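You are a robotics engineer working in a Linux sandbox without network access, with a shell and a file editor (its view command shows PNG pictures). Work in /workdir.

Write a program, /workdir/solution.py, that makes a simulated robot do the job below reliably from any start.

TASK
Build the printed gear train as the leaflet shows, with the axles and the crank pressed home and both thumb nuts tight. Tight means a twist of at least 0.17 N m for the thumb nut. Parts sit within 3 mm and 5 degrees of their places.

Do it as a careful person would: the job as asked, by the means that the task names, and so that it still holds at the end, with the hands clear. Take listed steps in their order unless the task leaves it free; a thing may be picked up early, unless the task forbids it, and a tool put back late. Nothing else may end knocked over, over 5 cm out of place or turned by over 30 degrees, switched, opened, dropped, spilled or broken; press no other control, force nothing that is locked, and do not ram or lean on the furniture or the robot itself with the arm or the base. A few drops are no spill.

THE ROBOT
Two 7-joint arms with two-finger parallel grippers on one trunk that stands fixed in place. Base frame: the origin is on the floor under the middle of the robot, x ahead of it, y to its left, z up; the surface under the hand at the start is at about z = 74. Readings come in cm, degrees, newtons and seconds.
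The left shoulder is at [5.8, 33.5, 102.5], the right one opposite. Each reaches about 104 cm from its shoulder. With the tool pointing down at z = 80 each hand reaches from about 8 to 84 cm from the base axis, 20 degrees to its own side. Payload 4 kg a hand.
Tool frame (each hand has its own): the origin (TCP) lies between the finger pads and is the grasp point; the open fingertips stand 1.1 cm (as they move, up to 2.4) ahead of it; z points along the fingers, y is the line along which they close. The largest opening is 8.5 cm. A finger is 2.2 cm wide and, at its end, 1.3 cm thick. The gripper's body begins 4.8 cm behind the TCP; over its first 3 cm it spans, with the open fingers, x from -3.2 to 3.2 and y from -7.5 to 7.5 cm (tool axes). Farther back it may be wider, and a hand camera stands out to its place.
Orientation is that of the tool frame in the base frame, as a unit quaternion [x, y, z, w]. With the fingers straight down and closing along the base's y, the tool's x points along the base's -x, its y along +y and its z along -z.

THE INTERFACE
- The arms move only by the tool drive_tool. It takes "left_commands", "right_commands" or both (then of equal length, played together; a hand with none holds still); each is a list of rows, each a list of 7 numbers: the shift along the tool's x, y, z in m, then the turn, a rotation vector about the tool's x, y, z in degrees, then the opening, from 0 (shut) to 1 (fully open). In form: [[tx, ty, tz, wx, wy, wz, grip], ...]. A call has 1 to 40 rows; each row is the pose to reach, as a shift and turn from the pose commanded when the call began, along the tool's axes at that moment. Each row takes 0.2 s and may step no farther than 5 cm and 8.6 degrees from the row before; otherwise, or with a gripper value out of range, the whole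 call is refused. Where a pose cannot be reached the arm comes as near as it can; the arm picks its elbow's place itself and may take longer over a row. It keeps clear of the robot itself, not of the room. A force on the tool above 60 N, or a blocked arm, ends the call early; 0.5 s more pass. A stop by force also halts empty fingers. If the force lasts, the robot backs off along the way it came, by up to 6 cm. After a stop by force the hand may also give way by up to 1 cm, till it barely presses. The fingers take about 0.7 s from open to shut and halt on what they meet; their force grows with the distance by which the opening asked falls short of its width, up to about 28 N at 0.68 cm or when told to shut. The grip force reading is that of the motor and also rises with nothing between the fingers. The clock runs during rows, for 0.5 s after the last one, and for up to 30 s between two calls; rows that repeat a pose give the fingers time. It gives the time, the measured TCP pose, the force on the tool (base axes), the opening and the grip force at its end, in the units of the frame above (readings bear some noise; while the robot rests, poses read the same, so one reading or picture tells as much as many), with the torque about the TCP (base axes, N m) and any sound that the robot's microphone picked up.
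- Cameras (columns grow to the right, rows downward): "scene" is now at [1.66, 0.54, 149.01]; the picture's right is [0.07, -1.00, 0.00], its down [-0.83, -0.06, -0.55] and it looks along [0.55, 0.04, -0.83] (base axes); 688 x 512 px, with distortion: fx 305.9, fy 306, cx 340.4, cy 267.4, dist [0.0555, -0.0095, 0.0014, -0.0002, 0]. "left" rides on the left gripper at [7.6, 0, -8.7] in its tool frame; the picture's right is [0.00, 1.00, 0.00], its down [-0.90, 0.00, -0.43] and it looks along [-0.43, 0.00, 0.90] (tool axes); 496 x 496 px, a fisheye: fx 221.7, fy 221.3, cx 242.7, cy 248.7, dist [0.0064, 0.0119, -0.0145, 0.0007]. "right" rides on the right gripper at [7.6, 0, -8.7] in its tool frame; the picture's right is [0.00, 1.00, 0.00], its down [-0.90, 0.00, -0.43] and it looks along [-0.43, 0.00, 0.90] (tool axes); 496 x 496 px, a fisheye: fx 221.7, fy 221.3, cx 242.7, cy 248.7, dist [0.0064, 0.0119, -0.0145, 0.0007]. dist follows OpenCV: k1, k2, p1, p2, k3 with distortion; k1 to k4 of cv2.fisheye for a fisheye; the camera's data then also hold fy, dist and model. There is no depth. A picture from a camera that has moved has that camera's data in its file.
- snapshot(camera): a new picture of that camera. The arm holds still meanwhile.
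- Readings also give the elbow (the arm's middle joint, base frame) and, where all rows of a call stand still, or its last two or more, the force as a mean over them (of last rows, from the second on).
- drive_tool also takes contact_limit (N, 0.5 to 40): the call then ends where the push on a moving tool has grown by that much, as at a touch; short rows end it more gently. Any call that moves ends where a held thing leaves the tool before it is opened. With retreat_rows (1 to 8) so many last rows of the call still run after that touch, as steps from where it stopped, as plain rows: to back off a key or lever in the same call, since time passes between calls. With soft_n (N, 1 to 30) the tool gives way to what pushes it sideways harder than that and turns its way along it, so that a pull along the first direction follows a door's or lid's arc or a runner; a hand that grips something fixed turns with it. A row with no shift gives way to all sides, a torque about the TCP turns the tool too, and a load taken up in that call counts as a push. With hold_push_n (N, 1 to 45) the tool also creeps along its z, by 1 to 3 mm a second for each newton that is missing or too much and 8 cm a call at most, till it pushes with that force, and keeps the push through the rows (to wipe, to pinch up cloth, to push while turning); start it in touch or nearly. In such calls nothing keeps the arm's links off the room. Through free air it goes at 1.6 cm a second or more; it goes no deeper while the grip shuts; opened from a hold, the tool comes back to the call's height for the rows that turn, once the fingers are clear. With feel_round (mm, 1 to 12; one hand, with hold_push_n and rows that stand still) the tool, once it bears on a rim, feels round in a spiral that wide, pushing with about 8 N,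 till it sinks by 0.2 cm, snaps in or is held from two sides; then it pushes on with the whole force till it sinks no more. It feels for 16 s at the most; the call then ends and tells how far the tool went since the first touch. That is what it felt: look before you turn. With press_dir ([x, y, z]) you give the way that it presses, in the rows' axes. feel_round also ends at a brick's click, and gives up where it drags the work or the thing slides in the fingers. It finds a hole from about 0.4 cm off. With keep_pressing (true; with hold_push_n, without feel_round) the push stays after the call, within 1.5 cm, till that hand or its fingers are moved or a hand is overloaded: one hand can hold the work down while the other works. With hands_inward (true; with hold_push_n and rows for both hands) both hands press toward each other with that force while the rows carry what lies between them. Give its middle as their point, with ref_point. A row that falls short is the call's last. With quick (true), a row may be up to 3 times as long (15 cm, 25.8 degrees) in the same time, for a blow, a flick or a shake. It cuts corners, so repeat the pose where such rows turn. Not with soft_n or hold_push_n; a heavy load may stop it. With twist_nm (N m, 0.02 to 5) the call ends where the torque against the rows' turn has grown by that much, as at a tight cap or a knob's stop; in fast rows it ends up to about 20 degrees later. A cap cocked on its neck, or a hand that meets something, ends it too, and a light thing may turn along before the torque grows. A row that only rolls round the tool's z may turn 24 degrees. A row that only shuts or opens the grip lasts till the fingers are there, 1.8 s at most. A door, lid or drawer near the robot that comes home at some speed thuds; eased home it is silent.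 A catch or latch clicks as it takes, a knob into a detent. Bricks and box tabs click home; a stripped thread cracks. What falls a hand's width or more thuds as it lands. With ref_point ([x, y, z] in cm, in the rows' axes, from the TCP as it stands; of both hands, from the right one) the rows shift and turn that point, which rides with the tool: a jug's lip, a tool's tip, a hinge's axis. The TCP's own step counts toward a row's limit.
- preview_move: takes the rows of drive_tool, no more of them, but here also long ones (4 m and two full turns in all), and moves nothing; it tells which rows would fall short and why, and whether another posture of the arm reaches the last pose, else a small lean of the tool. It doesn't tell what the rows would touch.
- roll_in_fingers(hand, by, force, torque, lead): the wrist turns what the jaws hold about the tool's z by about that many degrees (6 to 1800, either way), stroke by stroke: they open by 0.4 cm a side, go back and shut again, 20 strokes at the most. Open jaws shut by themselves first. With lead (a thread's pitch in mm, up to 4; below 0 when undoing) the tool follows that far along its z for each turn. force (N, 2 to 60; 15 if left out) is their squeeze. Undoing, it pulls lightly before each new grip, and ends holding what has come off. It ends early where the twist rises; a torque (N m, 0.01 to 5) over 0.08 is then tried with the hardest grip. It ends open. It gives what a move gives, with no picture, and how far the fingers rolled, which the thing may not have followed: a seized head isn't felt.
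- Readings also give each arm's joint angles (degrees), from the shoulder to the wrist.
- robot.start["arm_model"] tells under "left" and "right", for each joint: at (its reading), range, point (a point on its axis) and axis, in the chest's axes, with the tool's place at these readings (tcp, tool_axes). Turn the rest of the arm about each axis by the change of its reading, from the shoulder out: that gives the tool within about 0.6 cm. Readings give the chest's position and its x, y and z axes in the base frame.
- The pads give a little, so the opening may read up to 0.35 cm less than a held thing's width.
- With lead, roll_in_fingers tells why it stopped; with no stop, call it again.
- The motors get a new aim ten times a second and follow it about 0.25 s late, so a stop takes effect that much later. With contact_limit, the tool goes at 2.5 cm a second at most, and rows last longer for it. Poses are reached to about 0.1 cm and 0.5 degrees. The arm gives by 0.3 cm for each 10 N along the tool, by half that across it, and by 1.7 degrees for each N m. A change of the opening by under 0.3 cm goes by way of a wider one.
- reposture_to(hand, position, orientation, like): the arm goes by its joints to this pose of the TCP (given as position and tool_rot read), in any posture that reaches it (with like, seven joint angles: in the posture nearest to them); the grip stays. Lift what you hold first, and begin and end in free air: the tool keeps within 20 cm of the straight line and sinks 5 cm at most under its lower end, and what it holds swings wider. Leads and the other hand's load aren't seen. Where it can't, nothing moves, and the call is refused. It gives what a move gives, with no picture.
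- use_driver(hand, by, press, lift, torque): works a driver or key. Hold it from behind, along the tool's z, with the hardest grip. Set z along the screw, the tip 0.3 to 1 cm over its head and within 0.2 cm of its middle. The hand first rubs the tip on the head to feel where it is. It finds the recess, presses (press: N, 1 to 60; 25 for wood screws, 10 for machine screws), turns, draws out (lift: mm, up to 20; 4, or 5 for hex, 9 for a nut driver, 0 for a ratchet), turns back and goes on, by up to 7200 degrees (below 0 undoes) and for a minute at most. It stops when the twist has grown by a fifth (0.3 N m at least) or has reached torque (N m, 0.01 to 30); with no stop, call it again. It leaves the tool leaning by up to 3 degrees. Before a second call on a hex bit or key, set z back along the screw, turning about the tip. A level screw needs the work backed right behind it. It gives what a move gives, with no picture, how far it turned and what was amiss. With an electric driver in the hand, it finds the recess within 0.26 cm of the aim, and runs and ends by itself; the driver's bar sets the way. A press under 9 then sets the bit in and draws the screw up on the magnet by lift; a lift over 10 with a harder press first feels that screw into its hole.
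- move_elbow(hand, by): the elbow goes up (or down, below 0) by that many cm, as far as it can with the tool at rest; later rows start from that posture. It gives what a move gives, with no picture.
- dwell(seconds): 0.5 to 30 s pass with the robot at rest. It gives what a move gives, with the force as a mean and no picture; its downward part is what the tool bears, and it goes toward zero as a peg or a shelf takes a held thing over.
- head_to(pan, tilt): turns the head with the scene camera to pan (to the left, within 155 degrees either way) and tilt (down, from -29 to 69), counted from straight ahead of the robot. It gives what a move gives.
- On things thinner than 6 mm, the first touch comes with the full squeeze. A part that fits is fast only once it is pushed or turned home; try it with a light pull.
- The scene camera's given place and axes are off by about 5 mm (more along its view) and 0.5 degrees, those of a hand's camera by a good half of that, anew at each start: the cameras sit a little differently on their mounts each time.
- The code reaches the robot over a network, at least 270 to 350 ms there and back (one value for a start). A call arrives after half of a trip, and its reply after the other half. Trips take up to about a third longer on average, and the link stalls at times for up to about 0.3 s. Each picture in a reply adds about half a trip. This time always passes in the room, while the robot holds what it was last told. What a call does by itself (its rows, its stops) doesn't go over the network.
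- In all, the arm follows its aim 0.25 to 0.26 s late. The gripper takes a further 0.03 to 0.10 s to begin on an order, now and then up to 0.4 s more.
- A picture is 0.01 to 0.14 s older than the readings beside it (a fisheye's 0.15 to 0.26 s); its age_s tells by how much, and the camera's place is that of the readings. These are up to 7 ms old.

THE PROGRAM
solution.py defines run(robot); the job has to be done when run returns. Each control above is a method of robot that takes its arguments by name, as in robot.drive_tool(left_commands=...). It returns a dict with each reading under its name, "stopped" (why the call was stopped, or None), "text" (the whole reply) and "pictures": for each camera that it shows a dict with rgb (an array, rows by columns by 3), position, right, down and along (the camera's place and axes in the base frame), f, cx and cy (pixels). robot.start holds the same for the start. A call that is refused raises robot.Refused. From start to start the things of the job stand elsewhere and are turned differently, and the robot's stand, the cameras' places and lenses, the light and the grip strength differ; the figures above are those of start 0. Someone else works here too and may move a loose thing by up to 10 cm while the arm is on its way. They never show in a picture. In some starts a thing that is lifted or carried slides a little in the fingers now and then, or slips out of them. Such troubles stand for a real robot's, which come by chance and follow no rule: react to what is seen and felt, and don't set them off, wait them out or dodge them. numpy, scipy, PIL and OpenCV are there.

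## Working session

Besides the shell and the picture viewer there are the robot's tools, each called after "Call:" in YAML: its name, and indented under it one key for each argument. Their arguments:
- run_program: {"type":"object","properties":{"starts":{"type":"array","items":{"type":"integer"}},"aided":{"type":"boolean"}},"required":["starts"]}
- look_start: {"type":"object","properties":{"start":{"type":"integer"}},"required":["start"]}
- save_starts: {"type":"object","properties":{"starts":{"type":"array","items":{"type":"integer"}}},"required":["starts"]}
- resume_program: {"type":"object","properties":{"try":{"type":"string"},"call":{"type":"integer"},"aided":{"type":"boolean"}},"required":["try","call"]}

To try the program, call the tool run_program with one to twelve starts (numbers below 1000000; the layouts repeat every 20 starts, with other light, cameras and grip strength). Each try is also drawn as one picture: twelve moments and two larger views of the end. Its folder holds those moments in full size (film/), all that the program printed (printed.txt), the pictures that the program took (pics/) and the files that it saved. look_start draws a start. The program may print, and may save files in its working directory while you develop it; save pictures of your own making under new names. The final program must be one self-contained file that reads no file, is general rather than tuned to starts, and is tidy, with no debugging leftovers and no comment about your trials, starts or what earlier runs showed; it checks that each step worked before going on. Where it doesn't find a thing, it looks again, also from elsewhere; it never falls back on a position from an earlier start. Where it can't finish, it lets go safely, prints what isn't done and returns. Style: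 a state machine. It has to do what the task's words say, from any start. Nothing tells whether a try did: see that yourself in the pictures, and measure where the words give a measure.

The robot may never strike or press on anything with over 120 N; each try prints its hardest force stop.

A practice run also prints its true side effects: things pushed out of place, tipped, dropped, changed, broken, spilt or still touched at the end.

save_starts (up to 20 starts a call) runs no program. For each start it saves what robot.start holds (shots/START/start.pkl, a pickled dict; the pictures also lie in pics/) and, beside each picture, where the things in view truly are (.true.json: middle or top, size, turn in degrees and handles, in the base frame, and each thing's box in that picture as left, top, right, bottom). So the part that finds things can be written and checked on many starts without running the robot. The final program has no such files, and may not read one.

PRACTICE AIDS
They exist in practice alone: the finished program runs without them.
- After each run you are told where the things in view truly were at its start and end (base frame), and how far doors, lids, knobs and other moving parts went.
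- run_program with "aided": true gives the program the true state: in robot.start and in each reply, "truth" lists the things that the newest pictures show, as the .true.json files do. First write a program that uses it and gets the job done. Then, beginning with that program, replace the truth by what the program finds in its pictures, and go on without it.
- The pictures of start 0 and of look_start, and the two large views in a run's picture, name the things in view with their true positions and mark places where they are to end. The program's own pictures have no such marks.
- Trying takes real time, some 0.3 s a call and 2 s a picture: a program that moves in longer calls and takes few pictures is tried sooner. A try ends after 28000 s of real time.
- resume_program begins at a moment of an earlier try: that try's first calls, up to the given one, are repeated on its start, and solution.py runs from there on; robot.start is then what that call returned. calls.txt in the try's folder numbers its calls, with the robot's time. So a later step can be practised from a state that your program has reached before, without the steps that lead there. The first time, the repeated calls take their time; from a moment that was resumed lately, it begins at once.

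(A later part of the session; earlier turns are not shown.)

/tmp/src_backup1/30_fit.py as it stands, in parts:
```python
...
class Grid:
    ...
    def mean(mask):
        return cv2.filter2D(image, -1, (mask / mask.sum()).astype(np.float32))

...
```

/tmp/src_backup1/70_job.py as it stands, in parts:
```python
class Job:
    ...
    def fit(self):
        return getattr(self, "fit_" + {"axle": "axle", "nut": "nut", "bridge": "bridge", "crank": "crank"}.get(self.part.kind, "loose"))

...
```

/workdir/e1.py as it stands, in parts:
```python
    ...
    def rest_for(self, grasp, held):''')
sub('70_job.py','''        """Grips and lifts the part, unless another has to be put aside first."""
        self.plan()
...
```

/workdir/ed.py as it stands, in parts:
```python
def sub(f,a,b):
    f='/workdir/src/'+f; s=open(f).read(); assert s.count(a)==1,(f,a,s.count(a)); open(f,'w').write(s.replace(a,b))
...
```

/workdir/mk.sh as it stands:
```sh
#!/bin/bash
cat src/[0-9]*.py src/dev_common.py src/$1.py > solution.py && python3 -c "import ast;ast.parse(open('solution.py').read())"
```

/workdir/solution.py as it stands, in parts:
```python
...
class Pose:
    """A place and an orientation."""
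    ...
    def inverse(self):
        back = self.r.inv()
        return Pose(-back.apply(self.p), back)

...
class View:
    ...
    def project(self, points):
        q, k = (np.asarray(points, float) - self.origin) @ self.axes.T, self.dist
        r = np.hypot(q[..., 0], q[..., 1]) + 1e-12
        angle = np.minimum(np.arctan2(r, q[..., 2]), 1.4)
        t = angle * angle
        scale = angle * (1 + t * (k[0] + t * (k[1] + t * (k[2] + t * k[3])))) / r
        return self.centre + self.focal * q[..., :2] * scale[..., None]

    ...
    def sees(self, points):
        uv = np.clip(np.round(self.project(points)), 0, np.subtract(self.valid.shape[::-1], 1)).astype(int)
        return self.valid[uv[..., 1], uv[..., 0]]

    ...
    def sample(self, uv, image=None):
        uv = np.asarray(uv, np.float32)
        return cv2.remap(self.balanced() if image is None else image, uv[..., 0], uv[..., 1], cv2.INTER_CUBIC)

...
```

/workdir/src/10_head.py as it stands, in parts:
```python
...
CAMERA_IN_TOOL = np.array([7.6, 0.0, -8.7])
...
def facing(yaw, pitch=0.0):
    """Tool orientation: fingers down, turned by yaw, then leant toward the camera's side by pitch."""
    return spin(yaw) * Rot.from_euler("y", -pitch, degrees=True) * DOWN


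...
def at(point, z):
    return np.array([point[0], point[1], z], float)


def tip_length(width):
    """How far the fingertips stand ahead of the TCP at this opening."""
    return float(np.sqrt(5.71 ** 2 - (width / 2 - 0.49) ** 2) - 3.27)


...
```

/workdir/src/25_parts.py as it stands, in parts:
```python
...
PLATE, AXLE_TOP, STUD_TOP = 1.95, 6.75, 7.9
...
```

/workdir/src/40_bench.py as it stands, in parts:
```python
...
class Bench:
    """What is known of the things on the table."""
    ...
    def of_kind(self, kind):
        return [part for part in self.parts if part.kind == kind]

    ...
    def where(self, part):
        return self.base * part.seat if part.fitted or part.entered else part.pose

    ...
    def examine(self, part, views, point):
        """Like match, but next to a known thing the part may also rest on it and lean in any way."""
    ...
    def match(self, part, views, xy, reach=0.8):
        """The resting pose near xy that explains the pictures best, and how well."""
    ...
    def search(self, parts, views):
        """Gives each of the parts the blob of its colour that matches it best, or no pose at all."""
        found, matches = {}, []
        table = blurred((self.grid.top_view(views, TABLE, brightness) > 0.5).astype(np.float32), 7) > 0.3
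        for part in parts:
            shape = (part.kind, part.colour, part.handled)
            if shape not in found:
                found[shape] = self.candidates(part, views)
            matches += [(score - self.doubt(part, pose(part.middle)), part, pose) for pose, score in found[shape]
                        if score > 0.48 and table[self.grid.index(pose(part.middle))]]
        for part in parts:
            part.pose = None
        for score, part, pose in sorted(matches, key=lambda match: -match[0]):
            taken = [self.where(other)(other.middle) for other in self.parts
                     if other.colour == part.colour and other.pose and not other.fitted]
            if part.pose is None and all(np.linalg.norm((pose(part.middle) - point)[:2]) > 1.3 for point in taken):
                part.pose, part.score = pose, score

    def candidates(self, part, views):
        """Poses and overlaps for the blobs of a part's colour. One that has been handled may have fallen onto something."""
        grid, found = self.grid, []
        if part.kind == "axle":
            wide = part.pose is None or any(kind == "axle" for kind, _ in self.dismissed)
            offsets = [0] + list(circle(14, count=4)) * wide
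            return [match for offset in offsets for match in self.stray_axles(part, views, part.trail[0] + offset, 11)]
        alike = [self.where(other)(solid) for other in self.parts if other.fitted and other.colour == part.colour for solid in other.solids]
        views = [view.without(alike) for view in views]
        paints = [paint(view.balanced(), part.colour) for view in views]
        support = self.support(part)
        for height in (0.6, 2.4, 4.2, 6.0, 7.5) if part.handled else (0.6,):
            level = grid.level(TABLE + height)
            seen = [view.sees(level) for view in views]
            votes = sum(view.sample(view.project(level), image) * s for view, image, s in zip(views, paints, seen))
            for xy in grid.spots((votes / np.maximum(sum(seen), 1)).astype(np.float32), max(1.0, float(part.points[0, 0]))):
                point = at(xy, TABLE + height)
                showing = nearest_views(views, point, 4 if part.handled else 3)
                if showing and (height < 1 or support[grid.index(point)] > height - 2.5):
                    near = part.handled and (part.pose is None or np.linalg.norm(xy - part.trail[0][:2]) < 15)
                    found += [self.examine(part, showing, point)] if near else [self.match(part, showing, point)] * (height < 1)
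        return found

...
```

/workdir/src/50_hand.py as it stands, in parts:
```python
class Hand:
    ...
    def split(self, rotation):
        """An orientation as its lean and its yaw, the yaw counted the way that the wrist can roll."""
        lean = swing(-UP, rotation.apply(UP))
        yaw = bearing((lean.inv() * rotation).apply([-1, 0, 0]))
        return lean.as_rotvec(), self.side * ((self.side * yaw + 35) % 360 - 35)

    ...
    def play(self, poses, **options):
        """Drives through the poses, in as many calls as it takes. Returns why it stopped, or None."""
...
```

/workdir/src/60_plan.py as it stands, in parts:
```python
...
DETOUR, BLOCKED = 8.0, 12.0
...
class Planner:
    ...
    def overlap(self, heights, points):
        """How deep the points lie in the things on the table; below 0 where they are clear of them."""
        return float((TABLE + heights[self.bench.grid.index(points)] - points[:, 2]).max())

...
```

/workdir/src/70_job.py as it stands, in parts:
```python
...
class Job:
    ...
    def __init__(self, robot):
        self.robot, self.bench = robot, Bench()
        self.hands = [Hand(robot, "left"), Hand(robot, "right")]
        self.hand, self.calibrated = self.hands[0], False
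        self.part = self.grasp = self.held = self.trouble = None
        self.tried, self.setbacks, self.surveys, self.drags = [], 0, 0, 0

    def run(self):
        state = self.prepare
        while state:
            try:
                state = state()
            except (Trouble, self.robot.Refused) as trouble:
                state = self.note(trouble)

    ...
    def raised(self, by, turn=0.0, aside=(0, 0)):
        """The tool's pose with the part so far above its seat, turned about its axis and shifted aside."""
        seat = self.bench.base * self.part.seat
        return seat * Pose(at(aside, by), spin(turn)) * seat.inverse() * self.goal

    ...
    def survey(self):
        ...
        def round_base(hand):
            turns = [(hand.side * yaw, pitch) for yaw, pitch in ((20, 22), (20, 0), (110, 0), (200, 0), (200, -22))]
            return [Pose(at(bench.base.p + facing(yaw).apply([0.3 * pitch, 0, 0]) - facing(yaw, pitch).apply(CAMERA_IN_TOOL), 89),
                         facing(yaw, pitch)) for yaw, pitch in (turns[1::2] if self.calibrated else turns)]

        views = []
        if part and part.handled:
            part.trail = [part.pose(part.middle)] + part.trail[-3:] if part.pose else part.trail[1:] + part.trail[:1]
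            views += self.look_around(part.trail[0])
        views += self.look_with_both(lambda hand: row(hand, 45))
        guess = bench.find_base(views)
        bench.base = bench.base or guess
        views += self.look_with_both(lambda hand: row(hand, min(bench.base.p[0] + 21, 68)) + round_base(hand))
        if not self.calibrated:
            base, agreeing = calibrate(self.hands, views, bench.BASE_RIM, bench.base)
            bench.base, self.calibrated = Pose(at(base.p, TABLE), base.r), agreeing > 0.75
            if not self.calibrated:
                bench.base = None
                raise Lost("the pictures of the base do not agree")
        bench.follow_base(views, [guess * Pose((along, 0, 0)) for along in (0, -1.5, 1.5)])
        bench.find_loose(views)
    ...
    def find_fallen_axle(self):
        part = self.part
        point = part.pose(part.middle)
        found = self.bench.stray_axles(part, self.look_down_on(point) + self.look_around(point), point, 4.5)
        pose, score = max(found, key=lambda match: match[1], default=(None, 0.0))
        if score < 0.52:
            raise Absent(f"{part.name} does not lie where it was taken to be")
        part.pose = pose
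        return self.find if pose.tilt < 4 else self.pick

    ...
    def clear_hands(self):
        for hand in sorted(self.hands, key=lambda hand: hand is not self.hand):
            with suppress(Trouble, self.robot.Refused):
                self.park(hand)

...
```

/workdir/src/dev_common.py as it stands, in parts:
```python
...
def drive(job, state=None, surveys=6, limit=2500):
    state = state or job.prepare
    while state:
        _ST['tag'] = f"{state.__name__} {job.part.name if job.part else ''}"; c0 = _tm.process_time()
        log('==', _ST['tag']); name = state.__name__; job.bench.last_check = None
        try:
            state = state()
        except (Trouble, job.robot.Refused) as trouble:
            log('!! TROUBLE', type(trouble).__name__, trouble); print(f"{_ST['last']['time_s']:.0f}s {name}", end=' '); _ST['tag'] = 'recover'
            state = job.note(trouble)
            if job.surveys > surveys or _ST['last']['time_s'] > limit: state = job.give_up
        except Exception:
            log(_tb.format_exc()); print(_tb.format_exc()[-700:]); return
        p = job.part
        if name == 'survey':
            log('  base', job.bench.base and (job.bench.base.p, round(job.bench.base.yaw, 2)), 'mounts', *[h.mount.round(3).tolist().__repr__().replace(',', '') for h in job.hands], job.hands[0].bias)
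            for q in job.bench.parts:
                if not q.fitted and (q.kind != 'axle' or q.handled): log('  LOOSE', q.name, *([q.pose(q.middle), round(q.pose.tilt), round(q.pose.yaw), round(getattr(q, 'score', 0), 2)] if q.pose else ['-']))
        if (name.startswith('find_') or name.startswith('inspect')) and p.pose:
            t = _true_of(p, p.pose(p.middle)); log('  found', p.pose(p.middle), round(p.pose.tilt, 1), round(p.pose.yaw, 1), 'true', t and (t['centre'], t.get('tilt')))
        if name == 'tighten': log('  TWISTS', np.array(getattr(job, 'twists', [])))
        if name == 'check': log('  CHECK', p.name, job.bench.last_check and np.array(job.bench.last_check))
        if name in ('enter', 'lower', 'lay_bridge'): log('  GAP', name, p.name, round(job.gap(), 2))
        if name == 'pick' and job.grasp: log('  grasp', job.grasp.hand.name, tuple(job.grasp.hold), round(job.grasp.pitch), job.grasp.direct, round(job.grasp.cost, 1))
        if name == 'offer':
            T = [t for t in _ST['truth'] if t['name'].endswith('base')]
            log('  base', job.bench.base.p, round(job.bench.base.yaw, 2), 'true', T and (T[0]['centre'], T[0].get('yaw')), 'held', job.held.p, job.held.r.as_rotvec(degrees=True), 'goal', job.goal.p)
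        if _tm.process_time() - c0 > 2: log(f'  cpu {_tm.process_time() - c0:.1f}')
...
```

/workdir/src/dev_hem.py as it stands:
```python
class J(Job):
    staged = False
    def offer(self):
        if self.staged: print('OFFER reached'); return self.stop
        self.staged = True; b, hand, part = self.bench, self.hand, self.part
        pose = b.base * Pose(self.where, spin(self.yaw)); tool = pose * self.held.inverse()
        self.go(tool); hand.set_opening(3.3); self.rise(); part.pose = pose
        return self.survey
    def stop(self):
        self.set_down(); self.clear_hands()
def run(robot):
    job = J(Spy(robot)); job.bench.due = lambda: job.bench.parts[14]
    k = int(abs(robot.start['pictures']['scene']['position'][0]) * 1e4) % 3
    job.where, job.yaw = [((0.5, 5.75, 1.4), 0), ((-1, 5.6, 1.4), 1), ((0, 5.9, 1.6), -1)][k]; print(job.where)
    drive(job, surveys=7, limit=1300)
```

```bash
cd /workdir; python3 - <<'E'
from ed import *
sub('70_job.py',"self.part = self.grasp = self.held = self.trouble = None","self.part = self.grasp = self.held = self.goal = self.trouble = None")
sub('dev_hem.py',"job.bench.parts[14]","job.bench.of_kind('bridge')[0]")
sub('dev_common.py',"'goal', job.goal.p)","'goal', job.goal and job.goal.p)")
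E
./mk.sh dev_hem; cat /tmp/t49a.txt
```

```text
start121 agree 0.99 dmount 0.00 dbase 0.03 bad [] clutter 0.11 leaflet True {'axle': 0.03, 'offer': 0.01, 'offerB': 0.02, 'bridge': 0.01}
start124 agree 0.99 dmount 0.02 dbase 0.02 bad [] clutter 0.11 leaflet True {'axle': 0.03, 'offer': 0.02, 'offerB': 0.03, 'bridge': 0.03}
start128 agree 0.98 dmount 0.01 dbase 0.02 bad [] clutter 0.10 leaflet True {'axle': 0.03, 'offer': 0.01, 'offerB': 0.07, 'bridge': 0.02}
start130 agree 0.97 dmount 0.01 dbase 0.03 bad [] clutter 0.12 leaflet True {'axle': 0.03, 'offer': 0.05, 'offerB': 0.04, 'bridge': 0.02}
start133 agree 0.98 dmount 0.00 dbase 0.04 bad [] clutter 0.11 leaflet True {'axle': 0.03, 'offer': 0.02, 'offerB': 0.02, 'bridge': 0.02}
start134 agree 1.00 dmount 0.03 dbase 0.01 bad [] clutter 0.10 leaflet True {'axle': 0.03, 'offer': 0.01, 'offerB': 0.12, 'bridge': 0.02}
start137 agree 1.00 dmount 0.02 dbase 0.05 bad [] clutter 0.12 leaflet True {'axle': 0.03, 'offer': 0.02, 'offerB': 0.04, 'bridge': 0.05}
start139 agree 0.99 dmount 0.01 dbase 0.01 bad [] clutter 0.10 leaflet True {'axle': 0.03, 'offer': 0.02, 'offerB': 0.09, 'bridge': 0.04}
start146 agree 0.97 dmount 0.00 dbase 0.01 bad [] clutter 0.11 leaflet True {'axle': 0.03, 'offer': 0.01, 'offerB': 0.02, 'bridge': 0.01}
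start149 agree 0.98 dmount 0.02 dbase 0.03 bad [] clutter 0.10 leaflet True {'axle': 0.03, 'offer': 0.01, 'offerB': 0.02, 'bridge': 0.03}
start151 agree 1.00 dmount 0.01 dbase 0.04 bad [] clutter 0.12 leaflet True {'axle': 0.03, 'offer': 0.01, 'offerB': 0.02, 'bridge': 0.01}
```

Call:
run_program:
  starts: [140,141,148]

```text
start 140: the program ran to its end; ended at 821 s after 312 calls; force stops 0; side effects: none; picture: runs/026_start140/film.png
truly, at the start (base frame, cm): gear train base middle [42.8, 4.7, 77.9], turned -90.0 degrees; bridge pillar middle [64.8, 26.0, 75.9], turned -136.0 degrees; bridge pillar middle [50.4, 19.0, 75.9], turned 145.0 degrees; drive pinion middle [46.1, 36.4, 77.0], turned -116.0 degrees; double gear middle [41.1, -18.1, 74.9], turned 62.0 degrees; double gear middle [47.3, 27.4, 74.9], turned 69.0 degrees; gear spacer middle [40.9, -25.9, 74.4], turned 161.0 degrees; double gear middle [57.2, -28.8, 74.9], turned 100.0 degrees; gear spacer middle [39.3, 25.4, 74.9], turned 86.0 degrees; output gear middle [56.8, 27.5, 74.5], turned 66.0 degrees; gear spacer middle [50.4, -19.4, 75.3], turned 162.0 degrees; gear bridge middle [64.1, 3.6, 75.9], turned -91.0 degrees; steel axle middle [59.1, 16.7, 77.4], turned 89.0 degrees; steel axle middle [59.1, 13.1, 77.4], turned 89.0 degrees; steel axle middle [59.0, 9.5, 77.4], turned 89.0 degrees; steel axle middle [59.0, 5.9, 77.4], turned 89.0 degrees
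truly, at the end (base frame, cm): gear train base middle [42.8, 4.7, 77.9], turned -90.0 degrees; bridge pillar middle [64.8, 26.0, 75.9], turned -136.0 degrees; bridge pillar middle [50.4, 19.0, 75.9], turned 145.0 degrees; drive pinion middle [46.1, 36.4, 77.0], turned -116.0 degrees; double gear middle [41.1, -18.1, 74.9], turned 62.0 degrees; double gear middle [47.3, 27.4, 74.9], turned 69.0 degrees; gear spacer middle [40.9, -25.9, 74.4], turned 161.0 degrees; double gear middle [57.2, -28.8, 74.9], turned 100.0 degrees; gear spacer middle [39.3, 25.4, 74.9], turned 86.0 degrees; output gear middle [56.8, 27.5, 74.5], turned 66.0 degrees; gear spacer middle [50.4, -19.4, 75.3], turned 162.0 degrees; gear bridge middle [56.1, 37.8, 74.4], turned -30.0 degrees; steel axle middle [59.1, 16.7, 77.4], turned 89.0 degrees; steel axle middle [59.1, 13.1, 77.4], turned 89.0 degrees; steel axle middle [59.0, 9.5, 77.4], turned 89.0 degrees; steel axle middle [59.0, 5.9, 77.4], turned 89.0 degrees
(-1, 5.6, 1.4)
OFFER reached
522s stop Setback: a part slipped out of the left hand.
664s set_down Setback: a part slipped out of the left hand.
OFFER reached

start 141: the program ran to its end; ended at 690 s after 254 calls; force stops 0; side effects: none; picture: runs/026_start141/film.png
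truly, at the start (base frame, cm): gear train base middle [35.3, 7.8, 77.9], turned -79.0 degrees; bridge pillar middle [54.9, -20.2, 75.9], turned 15.0 degrees; bridge pillar middle [32.2, -16.4, 75.9], turned -46.0 degrees; drive pinion middle [30.2, 32.9, 77.0], turned -113.0 degrees; double gear middle [32.2, -25.1, 74.9], turned 144.0 degrees; double gear middle [52.8, 41.1, 74.9], turned 177.0 degrees; gear spacer middle [44.8, -28.0, 74.4], turned 0.0 degrees; double gear middle [44.9, -20.1, 74.9], turned -96.0 degrees; gear spacer middle [36.2, 26.1, 74.9], turned -1.0 degrees; output gear middle [45.1, 30.6, 74.5], turned 108.0 degrees; gear spacer middle [68.4, -14.6, 75.3], turned -104.0 degrees; gear bridge middle [53.0, 5.8, 75.9], turned -94.0 degrees; steel axle middle [48.8, 19.1, 77.4], turned 86.0 degrees; steel axle middle [48.5, 15.5, 77.4], turned 86.0 degrees; steel axle middle [48.3, 11.9, 77.4], turned 86.0 degrees; steel axle middle [48.1, 8.3, 77.4], turned 86.0 degrees
truly, at the end (base frame, cm): gear train base middle [35.3, 7.8, 77.9], turned -79.0 degrees; bridge pillar middle [54.9, -20.2, 75.9], turned 15.0 degrees; bridge pillar middle [32.2, -16.4, 75.9], turned -46.0 degrees; drive pinion middle [30.2, 32.9, 77.0], turned -113.0 degrees; double gear middle [32.2, -25.1, 74.9], turned 144.0 degrees; double gear middle [52.8, 41.1, 74.9], turned 177.0 degrees; gear spacer middle [44.8, -28.0, 74.4], turned 0.0 degrees; double gear middle [44.9, -20.1, 74.9], turned -96.0 degrees; gear spacer middle [36.2, 26.1, 74.9], turned -1.0 degrees; output gear middle [45.1, 30.6, 74.5], turned 108.0 degrees; gear spacer middle [68.4, -14.6, 75.3], turned -104.0 degrees; gear bridge middle [51.9, 33.7, 74.4], turned -30.0 degrees; steel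 axle middle [48.8, 19.1, 77.4], turned 86.0 degrees; steel axle middle [48.5, 15.5, 77.4], turned 86.0 degrees; steel axle middle [48.3, 11.9, 77.4], turned 86.0 degrees; steel axle middle [48.1, 8.3, 77.4], turned 86.0 degrees
(0, 5.9, 1.6)
519s pick Setback: the fingers met something beside the bridge.
OFFER reached

start 148: the program ran to its end; ended at 537 s after 201 calls; force stops 0; side effects: none; picture: runs/026_start148/film.png
truly, at the start (base frame, cm): gear train base middle [46.1, -3.7, 77.9], turned -91.0 degrees; bridge pillar middle [69.5, 8.2, 75.9], turned -13.0 degrees; bridge pillar middle [36.5, 3.9, 75.9], turned 89.0 degrees; drive pinion middle [59.7, 19.9, 77.0], turned 31.0 degrees; double gear middle [62.9, -28.7, 74.9], turned -6.0 degrees; double gear middle [49.2, 18.8, 74.9], turned -146.0 degrees; gear spacer middle [70.2, -4.0, 74.4], turned -47.0 degrees; double gear middle [47.2, -32.9, 74.9], turned 29.0 degrees; gear spacer middle [72.2, 15.2, 74.9], turned -84.0 degrees; output gear middle [55.2, 27.6, 74.5], turned -179.0 degrees; gear spacer middle [43.6, -22.0, 75.3], turned 2.0 degrees; gear bridge middle [63.9, -7.0, 75.9], turned -90.0 degrees; steel axle middle [58.8, 6.0, 77.4], turned 90.0 degrees; steel axle middle [58.8, 2.4, 77.4], turned 90.0 degrees; steel axle middle [58.8, -1.2, 77.4], turned 90.0 degrees; steel axle middle [58.8, -4.8, 77.4], turned 90.0 degrees
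truly, at the end (base frame, cm): gear train base middle [46.1, -3.7, 77.9], turned -91.0 degrees; bridge pillar middle [69.5, 8.2, 75.9], turned -13.0 degrees; bridge pillar middle [36.5, 3.9, 75.9], turned 89.0 degrees; drive pinion middle [59.7, 19.9, 77.0], turned 31.0 degrees; double gear middle [62.9, -28.7, 74.9], turned -6.0 degrees; double gear middle [49.2, 18.8, 74.9], turned -146.0 degrees; gear spacer middle [70.2, -4.0, 74.4], turned -47.0 degrees; double gear middle [47.2, -32.9, 74.9], turned 29.0 degrees; gear spacer middle [72.2, 15.2, 74.9], turned -84.0 degrees; output gear middle [55.2, 27.6, 74.5], turned -179.0 degrees; gear spacer middle [43.6, -22.0, 75.3], turned 2.0 degrees; gear bridge middle [66.6, -40.0, 74.4], turned -30.0 degrees; steel axle middle [58.8, 6.0, 77.4], turned 90.0 degrees; steel axle middle [58.8, 2.4, 77.4], turned 90.0 degrees; steel axle middle [58.8, -1.2, 77.4], turned 90.0 degrees; steel axle middle [58.8, -4.8, 77.4], turned 90.0 degrees
(0.5, 5.75, 1.4)
OFFER reached
```

```bash
cd /workdir; cat lg.sh; for s in 140 141 148; do echo "--- $s"; grep -E "==|grasp|TROUBLE|found|LOOSE bridge|hold_push" runs/026_start$s/log.txt | cut -c1-210 | tail -n +8; done
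```

```text
#!/bin/bash
# lg.sh RUN [from-time] [to-time] [width]
d=$(ls -d runs/$1* | head -1)
sed -E "s/  +/ /g; s/\[ /[/g; s/ q \[[^]]*\]//; s/[a-z]* tool \(row[^)]*\): //; s/the force on the tool changed by as much as was asked[^[]*/TOUCH /; s/it sank and bears again[^[]*/SANK /; s/the (left|right) tool went since the first touch: //; s/'contact_limit'/cl/; s/'hold_push_n'/push/; s/'feel_round'/feel/" $d/log.txt | awk -v a=${2:-0} -v b=${3:-99999} '($1+0)>=a && ($1+0)<=b' | cut -c1-${4:-260}
--- 140
 110.5 == pick bridge
 121.0   grasp right (2.2, -0.15, 9.5, 1, False) 0 False 11.1
 121.0 == set_down bridge
 135.5 == choose bridge
 135.5 == find bridge
 135.5 == find_bridge bridge
 157.0   found [ 66.5  -31.48  74.45] 0.2 -119.9 true None
 157.0 == pick bridge
 174.4   grasp right (2.2, -0.15, 0, 1, True) 0 True 0.7
 174.4 == offer bridge
 184.9 == survey bridge
 256.9   LOOSE bridge [48.48  5.74 74.45] 2 -88 0
 256.9 == choose bridge
 256.9 == find bridge
 292.6 == find_bridge bridge
 311.0   found [48.45  5.75 74.41] 0.7 -88.6 true None
 311.0 == pick bridge
 311.0   grasp left (2.2, -0.15, 0, 1, True) 0 True 27.3
 311.0 == drag bridge
 334.6   l 14 {'hold_push_n': 4} [48.41  7.84 77.18] F [-0.7 -0.8  4.5] M [-0.04  0.08  0.02] w 0.0 q [  8  51 -37  95  40  47 115]  
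 336.9 == survey bridge
 403.4   LOOSE bridge [48.37  9.64 74.44] 2 -88 0
 403.4 == choose bridge
 403.4 == find bridge
 403.4 == find_bridge bridge
 452.7   found [48.36  9.65 74.41] 1.0 -88.5 true None
 452.7 == pick bridge
 465.9   grasp left (2.2, -0.15, -12, 1, False) 0 False 14.1
 465.9 == set_down bridge
 480.7 == choose bridge
 480.7 == find bridge
 480.7 == find_bridge bridge
 502.6   found [62.44 37.97 74.41] 1.9 0.7 true None
 502.6 == pick bridge
 518.0   grasp left (2.2, -0.15, 0, 1, True) 0 True 1.0
 518.0 == offer bridge
 518.0 == stop bridge
 521.5 !! TROUBLE Slipped a part slipped out of the left hand
 521.5 == recover bridge
 523.1 == survey bridge
 591.5   LOOSE bridge [62.48 37.87 74.4 ] 2 1 0
 591.5 == choose bridge
 591.5 == find bridge
 591.5 == find_bridge bridge
 645.1   found [62.48 37.86 74.42] 0.5 0.6 true None
 645.1 == pick bridge
 660.7   grasp left (2.2, -0.15, -12, 1, False) 0 False 11.8
 660.7 == set_down bridge
 663.5 !! TROUBLE Slipped a part slipped out of the left hand
 663.5 == recover bridge
 665.2 == survey bridge
 735.2   LOOSE bridge [62.23 37.77 74.42] 0 1 0
 735.2 == choose bridge
 735.2 == find bridge
 735.2 == find_bridge bridge
 788.5   found [62.24 37.77 74.4 ] 1.2 0.6 true None
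 788.5 == pick bridge
 804.7   grasp left (2.2, -0.15, -1.9, 1, True) 0 True 1.9
 804.7 == offer bridge
 804.7 == stop bridge
--- 141
 105.8 == pick bridge
 116.0   grasp left (2.2, -0.15, 5.6, 1, False) 0 False 11.1
 116.0 == set_down bridge
 133.8 == choose bridge
 133.8 == find bridge
 133.8 == find_bridge bridge
 156.1   found [60.39 33.5  74.37] 0.1 -90.1 true None
 156.1 == pick bridge
 173.1   grasp left (2.2, -0.15, 0, 1, True) 0 True 0.4
 173.1 == offer bridge
 183.0 == survey bridge
 253.6   LOOSE bridge [40.96  9.08 74.42] 2 -80 0
 253.6 == choose bridge
 253.6 == find bridge
 289.5 == find_bridge bridge
 308.4   found [40.98  9.07 74.42] 1.1 -80.1 true None
 308.4 == pick bridge
 308.4   grasp right (2.2, -0.15, 0, 1, True) 0 True 28.1
 308.4 == drag bridge
 332.0   l 7 {'hold_push_n': 4} [42.69 11.36 77.19] F [-1.   0.1  5.1] M [ 0.04  0.   -0.06] w 0.0 q [  5  46 -38 109  43  40 100]  
 334.3 == survey bridge
 403.2   LOOSE bridge [42.45  9.36 74.39] 2 -85 0
 403.2 == choose bridge
 403.2 == find bridge
 403.2 == find_bridge bridge
 453.1   found [42.44  9.35 74.38] 0.1 -85.0 true None
 453.1 == pick bridge
 467.3   grasp left (2.2, -0.15, -5.6, 1, False) 15 False 16.9
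 467.3 == set_down bridge
 483.9 == choose bridge
 483.9 == find bridge
 483.9 == find_bridge bridge
 506.0   found [60.33 33.57 74.35] 0.7 -90.6 true None
 506.0 == pick bridge
 519.2 !! TROUBLE Lost the fingers met something beside the bridge
 519.2   grasp left (2.2, -0.15, 0, 1, True) 0 True 0.4
 519.2 == recover bridge
 522.8 == survey bridge
 599.2   LOOSE bridge [59.36 40.42 74.36] 0 -91 0
 599.2 == choose bridge
 599.2 == find bridge
 599.2 == find_bridge bridge
 654.1   found [59.36 40.42 74.37] 0.5 -90.5 true None
 654.1 == pick bridge
 670.7   grasp left (2.2, -0.15, 1.9, 1, True) 0 True 2.0
 670.7 == offer bridge
 670.7 == stop bridge
--- 148
 111.7 == pick bridge
 122.2   grasp right (2.2, -0.15, 9.5, 1, False) 0 False 11.0
 122.2 == set_down bridge
 138.8 == choose bridge
 138.8 == find bridge
 138.8 == find_bridge bridge
 159.9   found [ 66.64 -39.8   74.35] 0.7 150.0 true None
 159.9 == pick bridge
 178.2   grasp right (2.2, -0.15, 0, 1, True) 0 True 1.2
 178.2 == offer bridge
 188.8 == survey bridge
 259.3   LOOSE bridge [52.06 -4.12 74.38] 1 -90 0
 259.3 == choose bridge
 259.3 == find bridge
 259.3 == find_bridge bridge
 309.0   found [52.06 -4.12 74.38] 1.4 -90.2 true None
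 309.0 == pick bridge
 309.0   grasp right (2.2, -0.15, 0, 1, True) 0 True 28.1
 309.0 == drag bridge
 332.2   r 14 {'hold_push_n': 4} [ 52.24 -13.64  77.17] F [0.2 0.7 3.3] M [ 0.03 -0.02 -0.03] w 0.02 q [ -3  54 -44  93  46  51 119]  
 334.2 == survey bridge
 402.1   LOOSE bridge [52.12 -8.09 74.37] 2 -90 0
 402.1 == choose bridge
 402.1 == find bridge
 402.1 == find_bridge bridge
 451.9   found [52.12 -8.1  74.37] 2.0 -90.5 true None
 451.9 == pick bridge
 466.0   grasp right (2.2, -0.15, 12, 1, False) 0 False 11.4
 466.0 == set_down bridge
 481.0 == choose bridge
 481.0 == find bridge
 481.0 == find_bridge bridge
 502.4   found [ 66.58 -40.03  74.37] 0.7 179.2 true None
 502.4 == pick bridge
 518.5   grasp right (2.2, -0.15, 0, 1, True) 0 True 0.9
 518.5 == offer bridge
 518.5 == stop bridge
```

```bash
cd /workdir; cp -r src bak/src_026; tail -3 /tmp/t49a.txt; (timeout 900 python3 t49.py 240,240 sr 023_start121 023_start128 023_start133 023_start137 023_start146 023_start171 > /tmp/t49b.txt 2>&1 &) ; sleep 3; cat st.py; ls runs/023_start121; head -c 1500 runs/023_start121/calls.txt; ls runs/023_start121/pics | head -5; ls runs/023_start121/film; which pyflakes flake8 pylint; awk '{ if (length($0)>120) c++; if (length($0)>130) d++ } END {print c, d}' src/[0-9]*.py
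```

```text
start151 agree 1.00 dmount 0.01 dbase 0.04 bad [] clutter 0.12 leaflet True {'axle': 0.03, 'offer': 0.01, 'offerB': 0.02, 'bridge': 0.01}
start171 agree 0.99 dmount 0.01 dbase 0.05 bad [] clutter 0.12 leaflet True {'axle': 0.03, 'offer': 0.01, 'offerB': 0.11, 'bridge': 0.02}
start155 agree 0.99 dmount 0.10 dbase 0.03 bad [] clutter 0.11 leaflet True {'axle': 0.03, 'offer': 0.02}
import sys,glob,re,collections
run=sys.argv[1]; R=collections.defaultdict(list)
for d in sorted(glob.glob(f'runs/{run}_*')):
    L=open(d+'/log.txt').read().split('\n'); blocks=[]
    for l in L:
        m=re.match(r'\s*([\d.]+) == (\w+) ?(.*)',l)
        if m: blocks.append([float(m[1]),m[2],m[3],[]])
        elif blocks: blocks[-1][3].append(l)
    s=d.split('start')[1]
    for b,n in zip(blocks,blocks[1:]):
        calls=[l for l in b[3] if re.search(r' [lr] \d+ ',l)]; dur=n[0]-b[0]
        gap=[l.split()[-1] for l in b[3] if 'GAP' in l]
        if b[1]=='lower': R['lower '+('gear' if 'gear' in b[2] else 'other')].append(f"{len(calls)}{'s'*sum(' 40 ' in c for c in calls)}" + (f"({s}:{gap[0]})" if gap and float(gap[0])>.35 else ''))
        if b[1]=='enter': R['enter '+re.sub(r'(yellow|green|blue|purple|output|thumb) | \d','',b[2])].append(f"{dur:.0f}"+('f' if any('feel' in c for c in calls) else ''))
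        if b[1] in('lay_bridge','press','screw','tighten','set_down'): R[b[1]].append(f"{dur:.0f}")
        if b[1]=='inspect': R['inspect'].append(f"{s}:{b[2].replace(' ','')}")
for k,v in sorted(R.items()): print(k,' '.join(v))
calls.txt
film
film.png
log.txt
pics
printed.txt
shots.pks
solution.py
1 2.0 s reposture_to
2 5.4 s reposture_to
3 7.4 s drive_tool
4 7.8 s snapshot
5 10.2 s drive_tool
6 10.5 s snapshot
7 13.5 s drive_tool
8 15.5 s drive_tool
9 15.8 s snapshot
10 18.2 s drive_tool
11 18.6 s snapshot
12 21.9 s drive_tool
13 22.2 s snapshot
14 25.4 s drive_tool
15 25.7 s snapshot
16 29.1 s drive_tool
17 29.5 s snapshot
18 31.3 s drive_tool
19 31.6 s snapshot
20 35.0 s drive_tool
21 35.3 s snapshot
22 38.7 s drive_tool
23 39.1 s snapshot
24 40.9 s drive_tool
25 41.2 s snapshot
26 47.3 s drive_tool
27 49.5 s drive_tool
28 49.8 s snapshot
29 52.2 s drive_tool
30 52.6 s snapshot
31 54.9 s drive_tool
32 55.2 s snapshot
33 57.0 s drive_tool
34 57.4 s snapshot
35 60.8 s drive_tool
36 61.1 s snapshot
37 64.5 s drive_tool
38 64.9 s snapshot
39 66.7 s drive_tool
40 67.0 s snapshot
41 101.7 s drive_tool
42 102.0 s snapshot
43 105.5 s drive_tool
44 109.0 s drive_tool
45 110.7 s drive_tool
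46 112.4 s drive_tool
47 116.0 s drive_tool
48 116.3 s snapshot
49 121.3 s drive_tool
50 124.0 s drive_tool
51 127.8 s drive_tool
52 129.3 s drive_tool
53 131.1 s drive_tool
54 134.7 s drive_tool
55 135.1 s snapshot
56 139.0 s drive_tool
57 140.0 s drive_tool
58 143.5 s drive_tool
59 145.0 s drive_tool
60 146.7 s drive_tool
61 150.2 s drive_tool
62 150.5 s snapshot
63 155.5 s drive_tool
64 158.1 s drive_tool
65 167.4 s drive_tool
66 169.2 s drive_tool
67 171.1 s drive_tool
68 174.0 s drive_tool
69 174.3 s snapshot
70 177.7 s drive_tool
71 181.2 s drive_tool
72 182.8 s drive_tool
73 184.5 s 000_left.json
000_left.png
000_right.json
000_right.png
000_scene.json
00_0s.png
01_41s.png
02_109s.png
03_156s.png
04_227s.png
05_317s.png
06_396s.png
07_551s.png
08_775s.png
09_1007s.png
10_1205s.png
11_1398s.png
51 13which: no pyflakes in (/usr/local/sbin:/usr/local/bin:/usr/sbin:/usr/bin:/sbin:/bin)
which: no flake8 in (/usr/local/sbin:/usr/local/bin:/usr/sbin:/usr/bin:/sbin:/bin)
which: no pylint in (/usr/local/sbin:/usr/local/bin:/usr/sbin:/usr/bin:/sbin:/bin)
```

```bash
cd /workdir; awk '{ if (length($0)>126) print FILENAME":"FNR": "$0 }' src/[0-9]*.py; grep -n "last_check\|\.score\b\|twists" src/[0-9]*.py; grep -h TWISTS runs/023_*/log.txt | cut -c1-150 | head -24
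```

```text
src/25_parts.py:37:         self.leeway = 2.0 if kind == "bridge" else float(np.clip(np.vstack(painted)[:, 2].max() - holds[0].height + 0.2, 1.3, 4.5))
src/25_parts.py:70:              [Hold(2.2, -0.15, x, 1, abs(x) < 2) for x in (0, -1.9, 1.9, -5.6, 5.6, -9.5, 9.5, -12, 12)], 0.0, PLATE + 3.8, STUD_TOP),
src/40_bench.py:141:             return np.mean([view.sample(view.project(end(hole)))[..., 0] for view in views if view.sees(end(hole)).all()] or [1.0])
src/40_bench.py:152:             return view.tool.inverse() * self.BRIDGE_RIM.fit([view], view.tool * held, orangeness, freedoms, (0.5, 0.25, 0.1), 1.0)[0]
src/40_bench.py:177:         things += [(self.where(other)(solid), other.colour) for other in fitted if other.kind != "axle" for solid in other.solids]
src/40_bench.py:270:         alike = [self.where(other)(solid) for other in self.parts if other.fitted and other.colour == part.colour for solid in other.solids]
src/40_bench.py:283:                     found += [self.examine(part, showing, point)] if near else [self.match(part, showing, point)] * (height < 1)
src/40_bench.py:294:         others = [self.where(other)(other.points) for other in self.of_kind("axle") if other is not part and self.where(other)]
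src/50_hand.py:49:         if any(np.linalg.norm(pose.p - other.p) < 3 and (pose.r * other.r.inv()).magnitude() < 0.2 for other in self.beyond_reach):
src/50_hand.py:130:             if np.linalg.norm((self.position - goal.p) * [1, 1, 0.4]) < within and (goal.r * self.rotation.inv()).magnitude() < 0.007:
src/60_plan.py:61:             need = np.maximum(need, [self.overlap(self.wide, (pose * held)(self.part.points)) + self.part.leeway for pose in poses])
src/60_plan.py:117:                 yield hold, pose, Pose(pose(part.middle) - rotation.apply([aside, 0, tip_length(hold.width) - depth]), rotation)
src/60_plan.py:124:                 grasp.cost = effort + min(abs(hold.x), 4) / 2 + (not hold.for_fitting) + (180 - tool.tilt) / 20 + abs(grasp.release) / 30
src/60_plan.py:161:             movable = other.pose and other.kind != "bridge" and not (other is part or other.fitted or other.entered or other.put_aside)
src/60_plan.py:169:         """For a bridge that is hemmed in: a hand, where its closed fingertips bear on it, and how far they slide it to more room."""
src/60_plan.py:181:                 costs = [max(hand.strain(tool) + self.crowding(tool, 0) for tool in way) for (hand, _), way in zip(presses, ways)]
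src/60_plan.py:202:             for effort, pose in sorted(zip(efforts, poses), key=lambda option: option[0])[:1 if part.round and grasp.rights else 5]:
src/70_job.py:95:             views += self.look_from(Pose(at(point + r.apply([2, 0, -7]), TRAVEL + lift), r) for lift in (0, 3) for r in rotations)
src/70_job.py:175:         self.hand.play([self.raised(top + (bottom - top) * t, turn * w * np.sin(0.37 * a), radius * w * np.array([np.cos(a), np.sin(a)]))
src/70_job.py:195:             return [Pose(at(bench.base.p + facing(yaw).apply([0.3 * pitch, 0, 0]) - facing(yaw, pitch).apply(CAMERA_IN_TOOL), 89),
src/30_fit.py:349:            scores = self.score(self.sharp, trials[:, 0], trials[:, 1], glint=0.0)
src/30_fit.py:351:        return float(self.score(self.sharp, ends[:1], ends[1:])[0]), ends
src/30_fit.py:359:                scores = self.score(self.rough, feet, tips)
src/40_bench.py:162:            self.last_check = (pose.p[2] - seat.p[2], agreeing)
src/40_bench.py:168:        self.last_check = (pose.p[2] - seat.p[2], overlaps[0])
src/40_bench.py:261:                part.pose, part.score = pose, score
src/40_bench.py:317:            scores = shafts.score(shafts.sharp, feet, feet + part.height * UP) * on_floor(feet)
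src/70_job.py:468:        hand, twists = self.hand, []
src/70_job.py:474:                twists.append(hand.moment[2])
src/70_job.py:475:                if len(twists) > 5 and sorted(twists)[-3] > TIGHT and np.mean(twists[-6:]) > 0.6 * TIGHT:
src/70_job.py:476:                    self.twists = twists
1091.3   TWISTS [0.31 0.28 0.25 0.45 0.45 0.28]
1345.4   TWISTS [0.24 0.12 0.34 0.46 0.26 0.26]
1282.0   TWISTS [0.19 0.26 0.22 0.14 0.09 0.25]
1529.5   TWISTS [0.26 0.17 0.09 0.13 0.14 0.11 0.19 0.29]
1207.5   TWISTS [0.18 0.25 0.24 0.24 0.17 0.18]
1438.5   TWISTS [0.12 0.17 0.22 0.16 0.2  0.26]
1577.9   TWISTS [0.18 0.28 0.2  0.24 0.23 0.23]
1933.0   TWISTS [0.16 0.3  0.28 0.21 0.16 0.25]
1043.6   TWISTS [0.19 0.32 0.28 0.26 0.29 0.41]
1351.4   TWISTS [0.21 0.16 0.23 0.33 0.19 0.17]
 999.2   TWISTS [0.15 0.28 0.38 0.2  0.13 0.33]
1212.0   TWISTS [0.3  0.28 0.4  0.25 0.01 0.34]
1097.5   TWISTS [0.14 0.34 0.12 0.15 0.27 0.27]
1333.5   TWISTS [0.19 0.24 0.33 0.34 0.2  0.18]
1140.7   TWISTS [0.43 0.29 0.25 0.29 0.36 0.3 ]
1363.9   TWISTS [0.34 0.31 0.2  0.45 0.31 0.32]
1152.2   TWISTS [0.14 0.18 0.24 0.17 0.17 0.24]
1376.4   TWISTS [0.14 0.21 0.21 0.14 0.06 0.18]
2398.8   TWISTS [0.36 0.34 0.3  0.36 0.41 0.3 ]
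2627.3   TWISTS [0.36 0.28 0.06 0.43 0.44 0.23]
1183.0   TWISTS [0.22 0.28 0.24 0.3  0.33 0.28]
1402.4   TWISTS [0.28 0.25 0.33 0.29 0.36 0.27]
1302.6   TWISTS [0.34 0.36 0.37 0.29 0.45 0.38]
1529.2   TWISTS [0.29 0.34 0.21 0.45 0.46 0.33]
```

```bash
cd /workdir; python3 - <<'E'
from ed import *
s=open('/workdir/src/10_head.py').read()
doc='''"""Builds the printed gear train: axles, spacers, pinion, gears, pillars, bridge, thumb nuts and crank.

The class Job is a state machine. It begins with prepare and survey, and then takes each part through

    choose -> find -> pick -> offer -> enter -> lower | press | screw, tighten -> check -> choose

with lay_bridge in the place of enter for the bridge. A part that cannot go to its seat as it was gripped passes
through set_down and is taken anew. A step that does not work out raises Trouble and leads to recover, which looks
again; after too many setbacks give_up puts down what is held and tells what is left to do.

Lengths are in cm and angles in degrees. All places come from the hands' cameras.
"""

'''
open('/workdir/src/10_head.py','w').write(doc+s)
sub('40_bench.py',"            self.last_check = (pose.p[2] - seat.p[2], agreeing)\n","")
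sub('40_bench.py',"        self.last_check = (pose.p[2] - seat.p[2], overlaps[0])\n","")
sub('40_bench.py',"part.pose, part.score = pose, score","part.pose = pose")
sub('40_bench.py',"for score, part, pose in sorted(matches","for _, part, pose in sorted(matches")
sub('70_job.py',"                    self.twists = twists\n",'''                    print(f"The {self.part.name} bears a twist of {sorted(twists)[-3]:.2f} N m.")\n''')
sub('25_parts.py','''        self.leeway = 2.0 if kind == "bridge" else float(np.clip(np.vstack(painted)[:, 2].max() - holds[0].height + 0.2, 1.3, 4.5))
''','''        above_tips = np.vstack(painted)[:, 2].max() - holds[0].height
        self.leeway = 2.0 if kind == "bridge" else float(np.clip(above_tips + 0.2, 1.3, 4.5))
''')
sub('25_parts.py','''-12, 12)], 0.0, PLATE + 3.8, STUD_TOP),''','''-12, 12)],
             0.0, PLATE + 3.8, STUD_TOP),''')
sub('40_bench.py','''            return np.mean([view.sample(view.project(end(hole)))[..., 0] for view in views if view.sees(end(hole)).all()] or [1.0])
''','''            showing = [view for view in views if view.sees(end(hole)).all()]
            return np.mean([view.sample(view.project(end(hole)))[..., 0] for view in showing] or [1.0])
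''')
sub('40_bench.py','''            return view.tool.inverse() * self.BRIDGE_RIM.fit([view], view.tool * held, orangeness, freedoms, (0.5, 0.25, 0.1), 1.0)[0]
''','''            pose = self.BRIDGE_RIM.fit([view], view.tool * held, orangeness, freedoms, (0.5, 0.25, 0.1), 1.0)[0]
            return view.tool.inverse() * pose
''')
sub('40_bench.py','''other.colour) for other in fitted if other.kind != "axle" for solid in other.solids]''','''other.colour)
                   for other in fitted if other.kind != "axle" for solid in other.solids]''')
sub('40_bench.py','''        alike = [self.where(other)(solid) for other in self.parts if other.fitted and other.colour == part.colour for solid in other.solids]
''','''        alike = [self.where(other)(solid) for other in self.parts
                 if other.fitted and other.colour == part.colour for solid in other.solids]
''')
sub('40_bench.py','''                    near = part.handled and (part.pose is None or np.linalg.norm(xy - part.trail[0][:2]) < 15)
                    found += [self.examine(part, showing, point)] if near else [self.match(part, showing, point)] * (height < 1)
''','''                    if part.handled and (part.pose is None or np.linalg.norm(xy - part.trail[0][:2]) < 15):
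                        found.append(self.examine(part, showing, point))
                    elif height < 1:
                        found.append(self.match(part, showing, point))
''')
sub('40_bench.py','''(other.points) for other in self.of_kind("axle") if other is not part and self.where(other)]''','''(other.points) for other in self.of_kind("axle")
                  if other is not part and self.where(other)]''')
sub('50_hand.py','''.magnitude() < 0.2 for other in self.beyond_reach):''','''.magnitude() < 0.2
               for other in self.beyond_reach):''')
sub('50_hand.py','''            if np.linalg.norm((self.position - goal.p) * [1, 1, 0.4]) < within and (goal.r * self.rotation.inv()).magnitude() < 0.007:
''','''            off, turned = np.linalg.norm((self.position - goal.p) * [1, 1, 0.4]), (goal.r * self.rotation.inv()).magnitude()
            if off < within and turned < 0.007:
''')
sub('60_plan.py','''            need = np.maximum(need, [self.overlap(self.wide, (pose * held)(self.part.points)) + self.part.leeway for pose in poses])
''','''            load = held(self.part.points)
            need = np.maximum(need, [self.overlap(self.wide, pose(load)) + self.part.leeway for pose in poses])
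''')
sub('60_plan.py','''                yield hold, pose, Pose(pose(part.middle) - rotation.apply([aside, 0, tip_length(hold.width) - depth]), rotation)
''','''                pad = rotation.apply([aside, 0, tip_length(hold.width) - depth])
                yield hold, pose, Pose(pose(part.middle) - pad, rotation)
''')
sub('60_plan.py','''(not hold.for_fitting) + (180 - tool.tilt) / 20 + abs(grasp.release) / 30
                grasp.cost += grasp.tilt_left / 40 if grasp.rights else DETOUR
''','''(not hold.for_fitting) + (180 - tool.tilt) / 20
                grasp.cost += abs(grasp.release) / 30 + (grasp.tilt_left / 40 if grasp.rights else DETOUR)
''')
sub('60_plan.py','''            movable = other.pose and other.kind != "bridge" and not (other is part or other.fitted or other.entered or other.put_aside)
            if movable and np.linalg''','''            if other is part or other.kind == "bridge" or not other.pose or other.fitted or other.entered or other.put_aside:
                continue
            if np.linalg''')
sub('60_plan.py','''"""For a bridge that is hemmed in: a hand, where its closed fingertips bear on it, and how far they slide it to more room."""''','''"""For a bridge that is hemmed in: a hand, where its fingertips bear on it, and how far they slide it."""''')
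sub('60_plan.py','''for tool in way) for (hand, _), way in zip(presses, ways)]''','''for tool in way)
                         for (hand, _), way in zip(presses, ways)]''')
sub('60_plan.py','''            for effort, pose in sorted(zip(efforts, poses), key=lambda option: option[0])[:1 if part.round and grasp.rights else 5]:
''','''            easiest = sorted(zip(efforts, poses), key=lambda option: option[0])
            for effort, pose in easiest[:1 if part.round and grasp.rights else 5]:
''')
sub('70_job.py','''TRAVEL + lift), r) for lift in (0, 3) for r in rotations)''','''TRAVEL + lift), r)
                                    for lift in (0, 3) for r in rotations)''')
sub('70_job.py','''        self.hand.play([self.raised(top + (bottom - top) * t, turn * w * np.sin(0.37 * a), radius * w * np.array([np.cos(a), np.sin(a)]))
                        for t, a, w in zip(share, angle, width)])
''','''        levels, turns = top + (bottom - top) * share, turn * width * np.sin(0.37 * angle)
        offsets = radius * width[:, None] * np.column_stack([np.cos(angle), np.sin(angle)])
        self.hand.play([self.raised(*step) for step in zip(levels, turns, offsets)])
''')
sub('70_job.py','''            return [Pose(at(bench.base.p + facing(yaw).apply([0.3 * pitch, 0, 0]) - facing(yaw, pitch).apply(CAMERA_IN_TOOL), 89),
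                         facing(yaw, pitch)) for yaw, pitch in (turns[1::2] if self.calibrated else turns)]
''','''            for yaw, pitch in turns[1::2] if self.calibrated else turns:
                camera, rotation = bench.base.p + facing(yaw).apply([0.3 * pitch, 0, 0]), facing(yaw, pitch)
                yield Pose(at(camera - rotation.apply(CAMERA_IN_TOOL), 89), rotation)
''')
sub('70_job.py',"min(bench.base.p[0] + 21, 68)) + round_base(hand))","min(bench.base.p[0] + 21, 68)) + [*round_base(hand)])")
sub('70_job.py','''        self.robot, self.bench = robot, Bench()
''','''        self.bench, self.faults = Bench(), (Trouble, robot.Refused, ValueError, cv2.error)
''')
sub('70_job.py',"except (Trouble, self.robot.Refused) as trouble:","except self.faults as trouble:")
s=open('/workdir/src/70_job.py').read(); assert s.count("suppress(Trouble, self.robot.Refused)")==2
open('/workdir/src/70_job.py','w').write(s.replace("suppress(Trouble, self.robot.Refused)","suppress(*self.faults)"))
sub('dev_common.py',"except (Trouble, job.robot.Refused) as trouble:","except job.faults[:2] as trouble:")
E
grep -n "self.robot" src/70_job.py; grep -n "job.robot" src/dev_*.py; cat src/[0-9]*.py > solution.py; python3 - <<'E'
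import ast,collections,re
s=open('/workdir/solution.py').read(); t=ast.parse(s)
names=collections.Counter(re.findall(r'[A-Za-z_]\w*',s))
for n in ast.walk(t):
    if isinstance(n,(ast.FunctionDef,ast.ClassDef)) and names[n.name]<2 and not n.name.startswith('__'): print('unused def',n.name)
    if isinstance(n,ast.Attribute) and isinstance(n.ctx,ast.Store) and names[n.attr]<2: print('unused attr',n.attr)
    if isinstance(n,ast.FunctionDef):
        st={x.id for x in ast.walk(n) if isinstance(x,ast.Name) and isinstance(x.ctx,ast.Store)}; ld={x.id for x in ast.walk(n) if isinstance(x,ast.Name) and isinstance(x.ctx,ast.Load)}
        if st-ld-{'_'}: print('unused local',n.name,st-ld)
    if isinstance(n,(ast.Import,ast.ImportFrom)):
        for a in n.names:
            if names[(a.asname or a.name)]<2: print('unused import',a.name)
for n in t.body:
    if isinstance(n,ast.Assign):
        for x in ast.walk(n):
            if isinstance(x,ast.Name) and isinstance(x.ctx,ast.Store) and names[x.id]<2: print('unused global',x.id)
print(len(s.split('\n')), max(map(len,s.split('\n'))))
E
cat /tmp/t49b.txt
```

```text
1975 126
```

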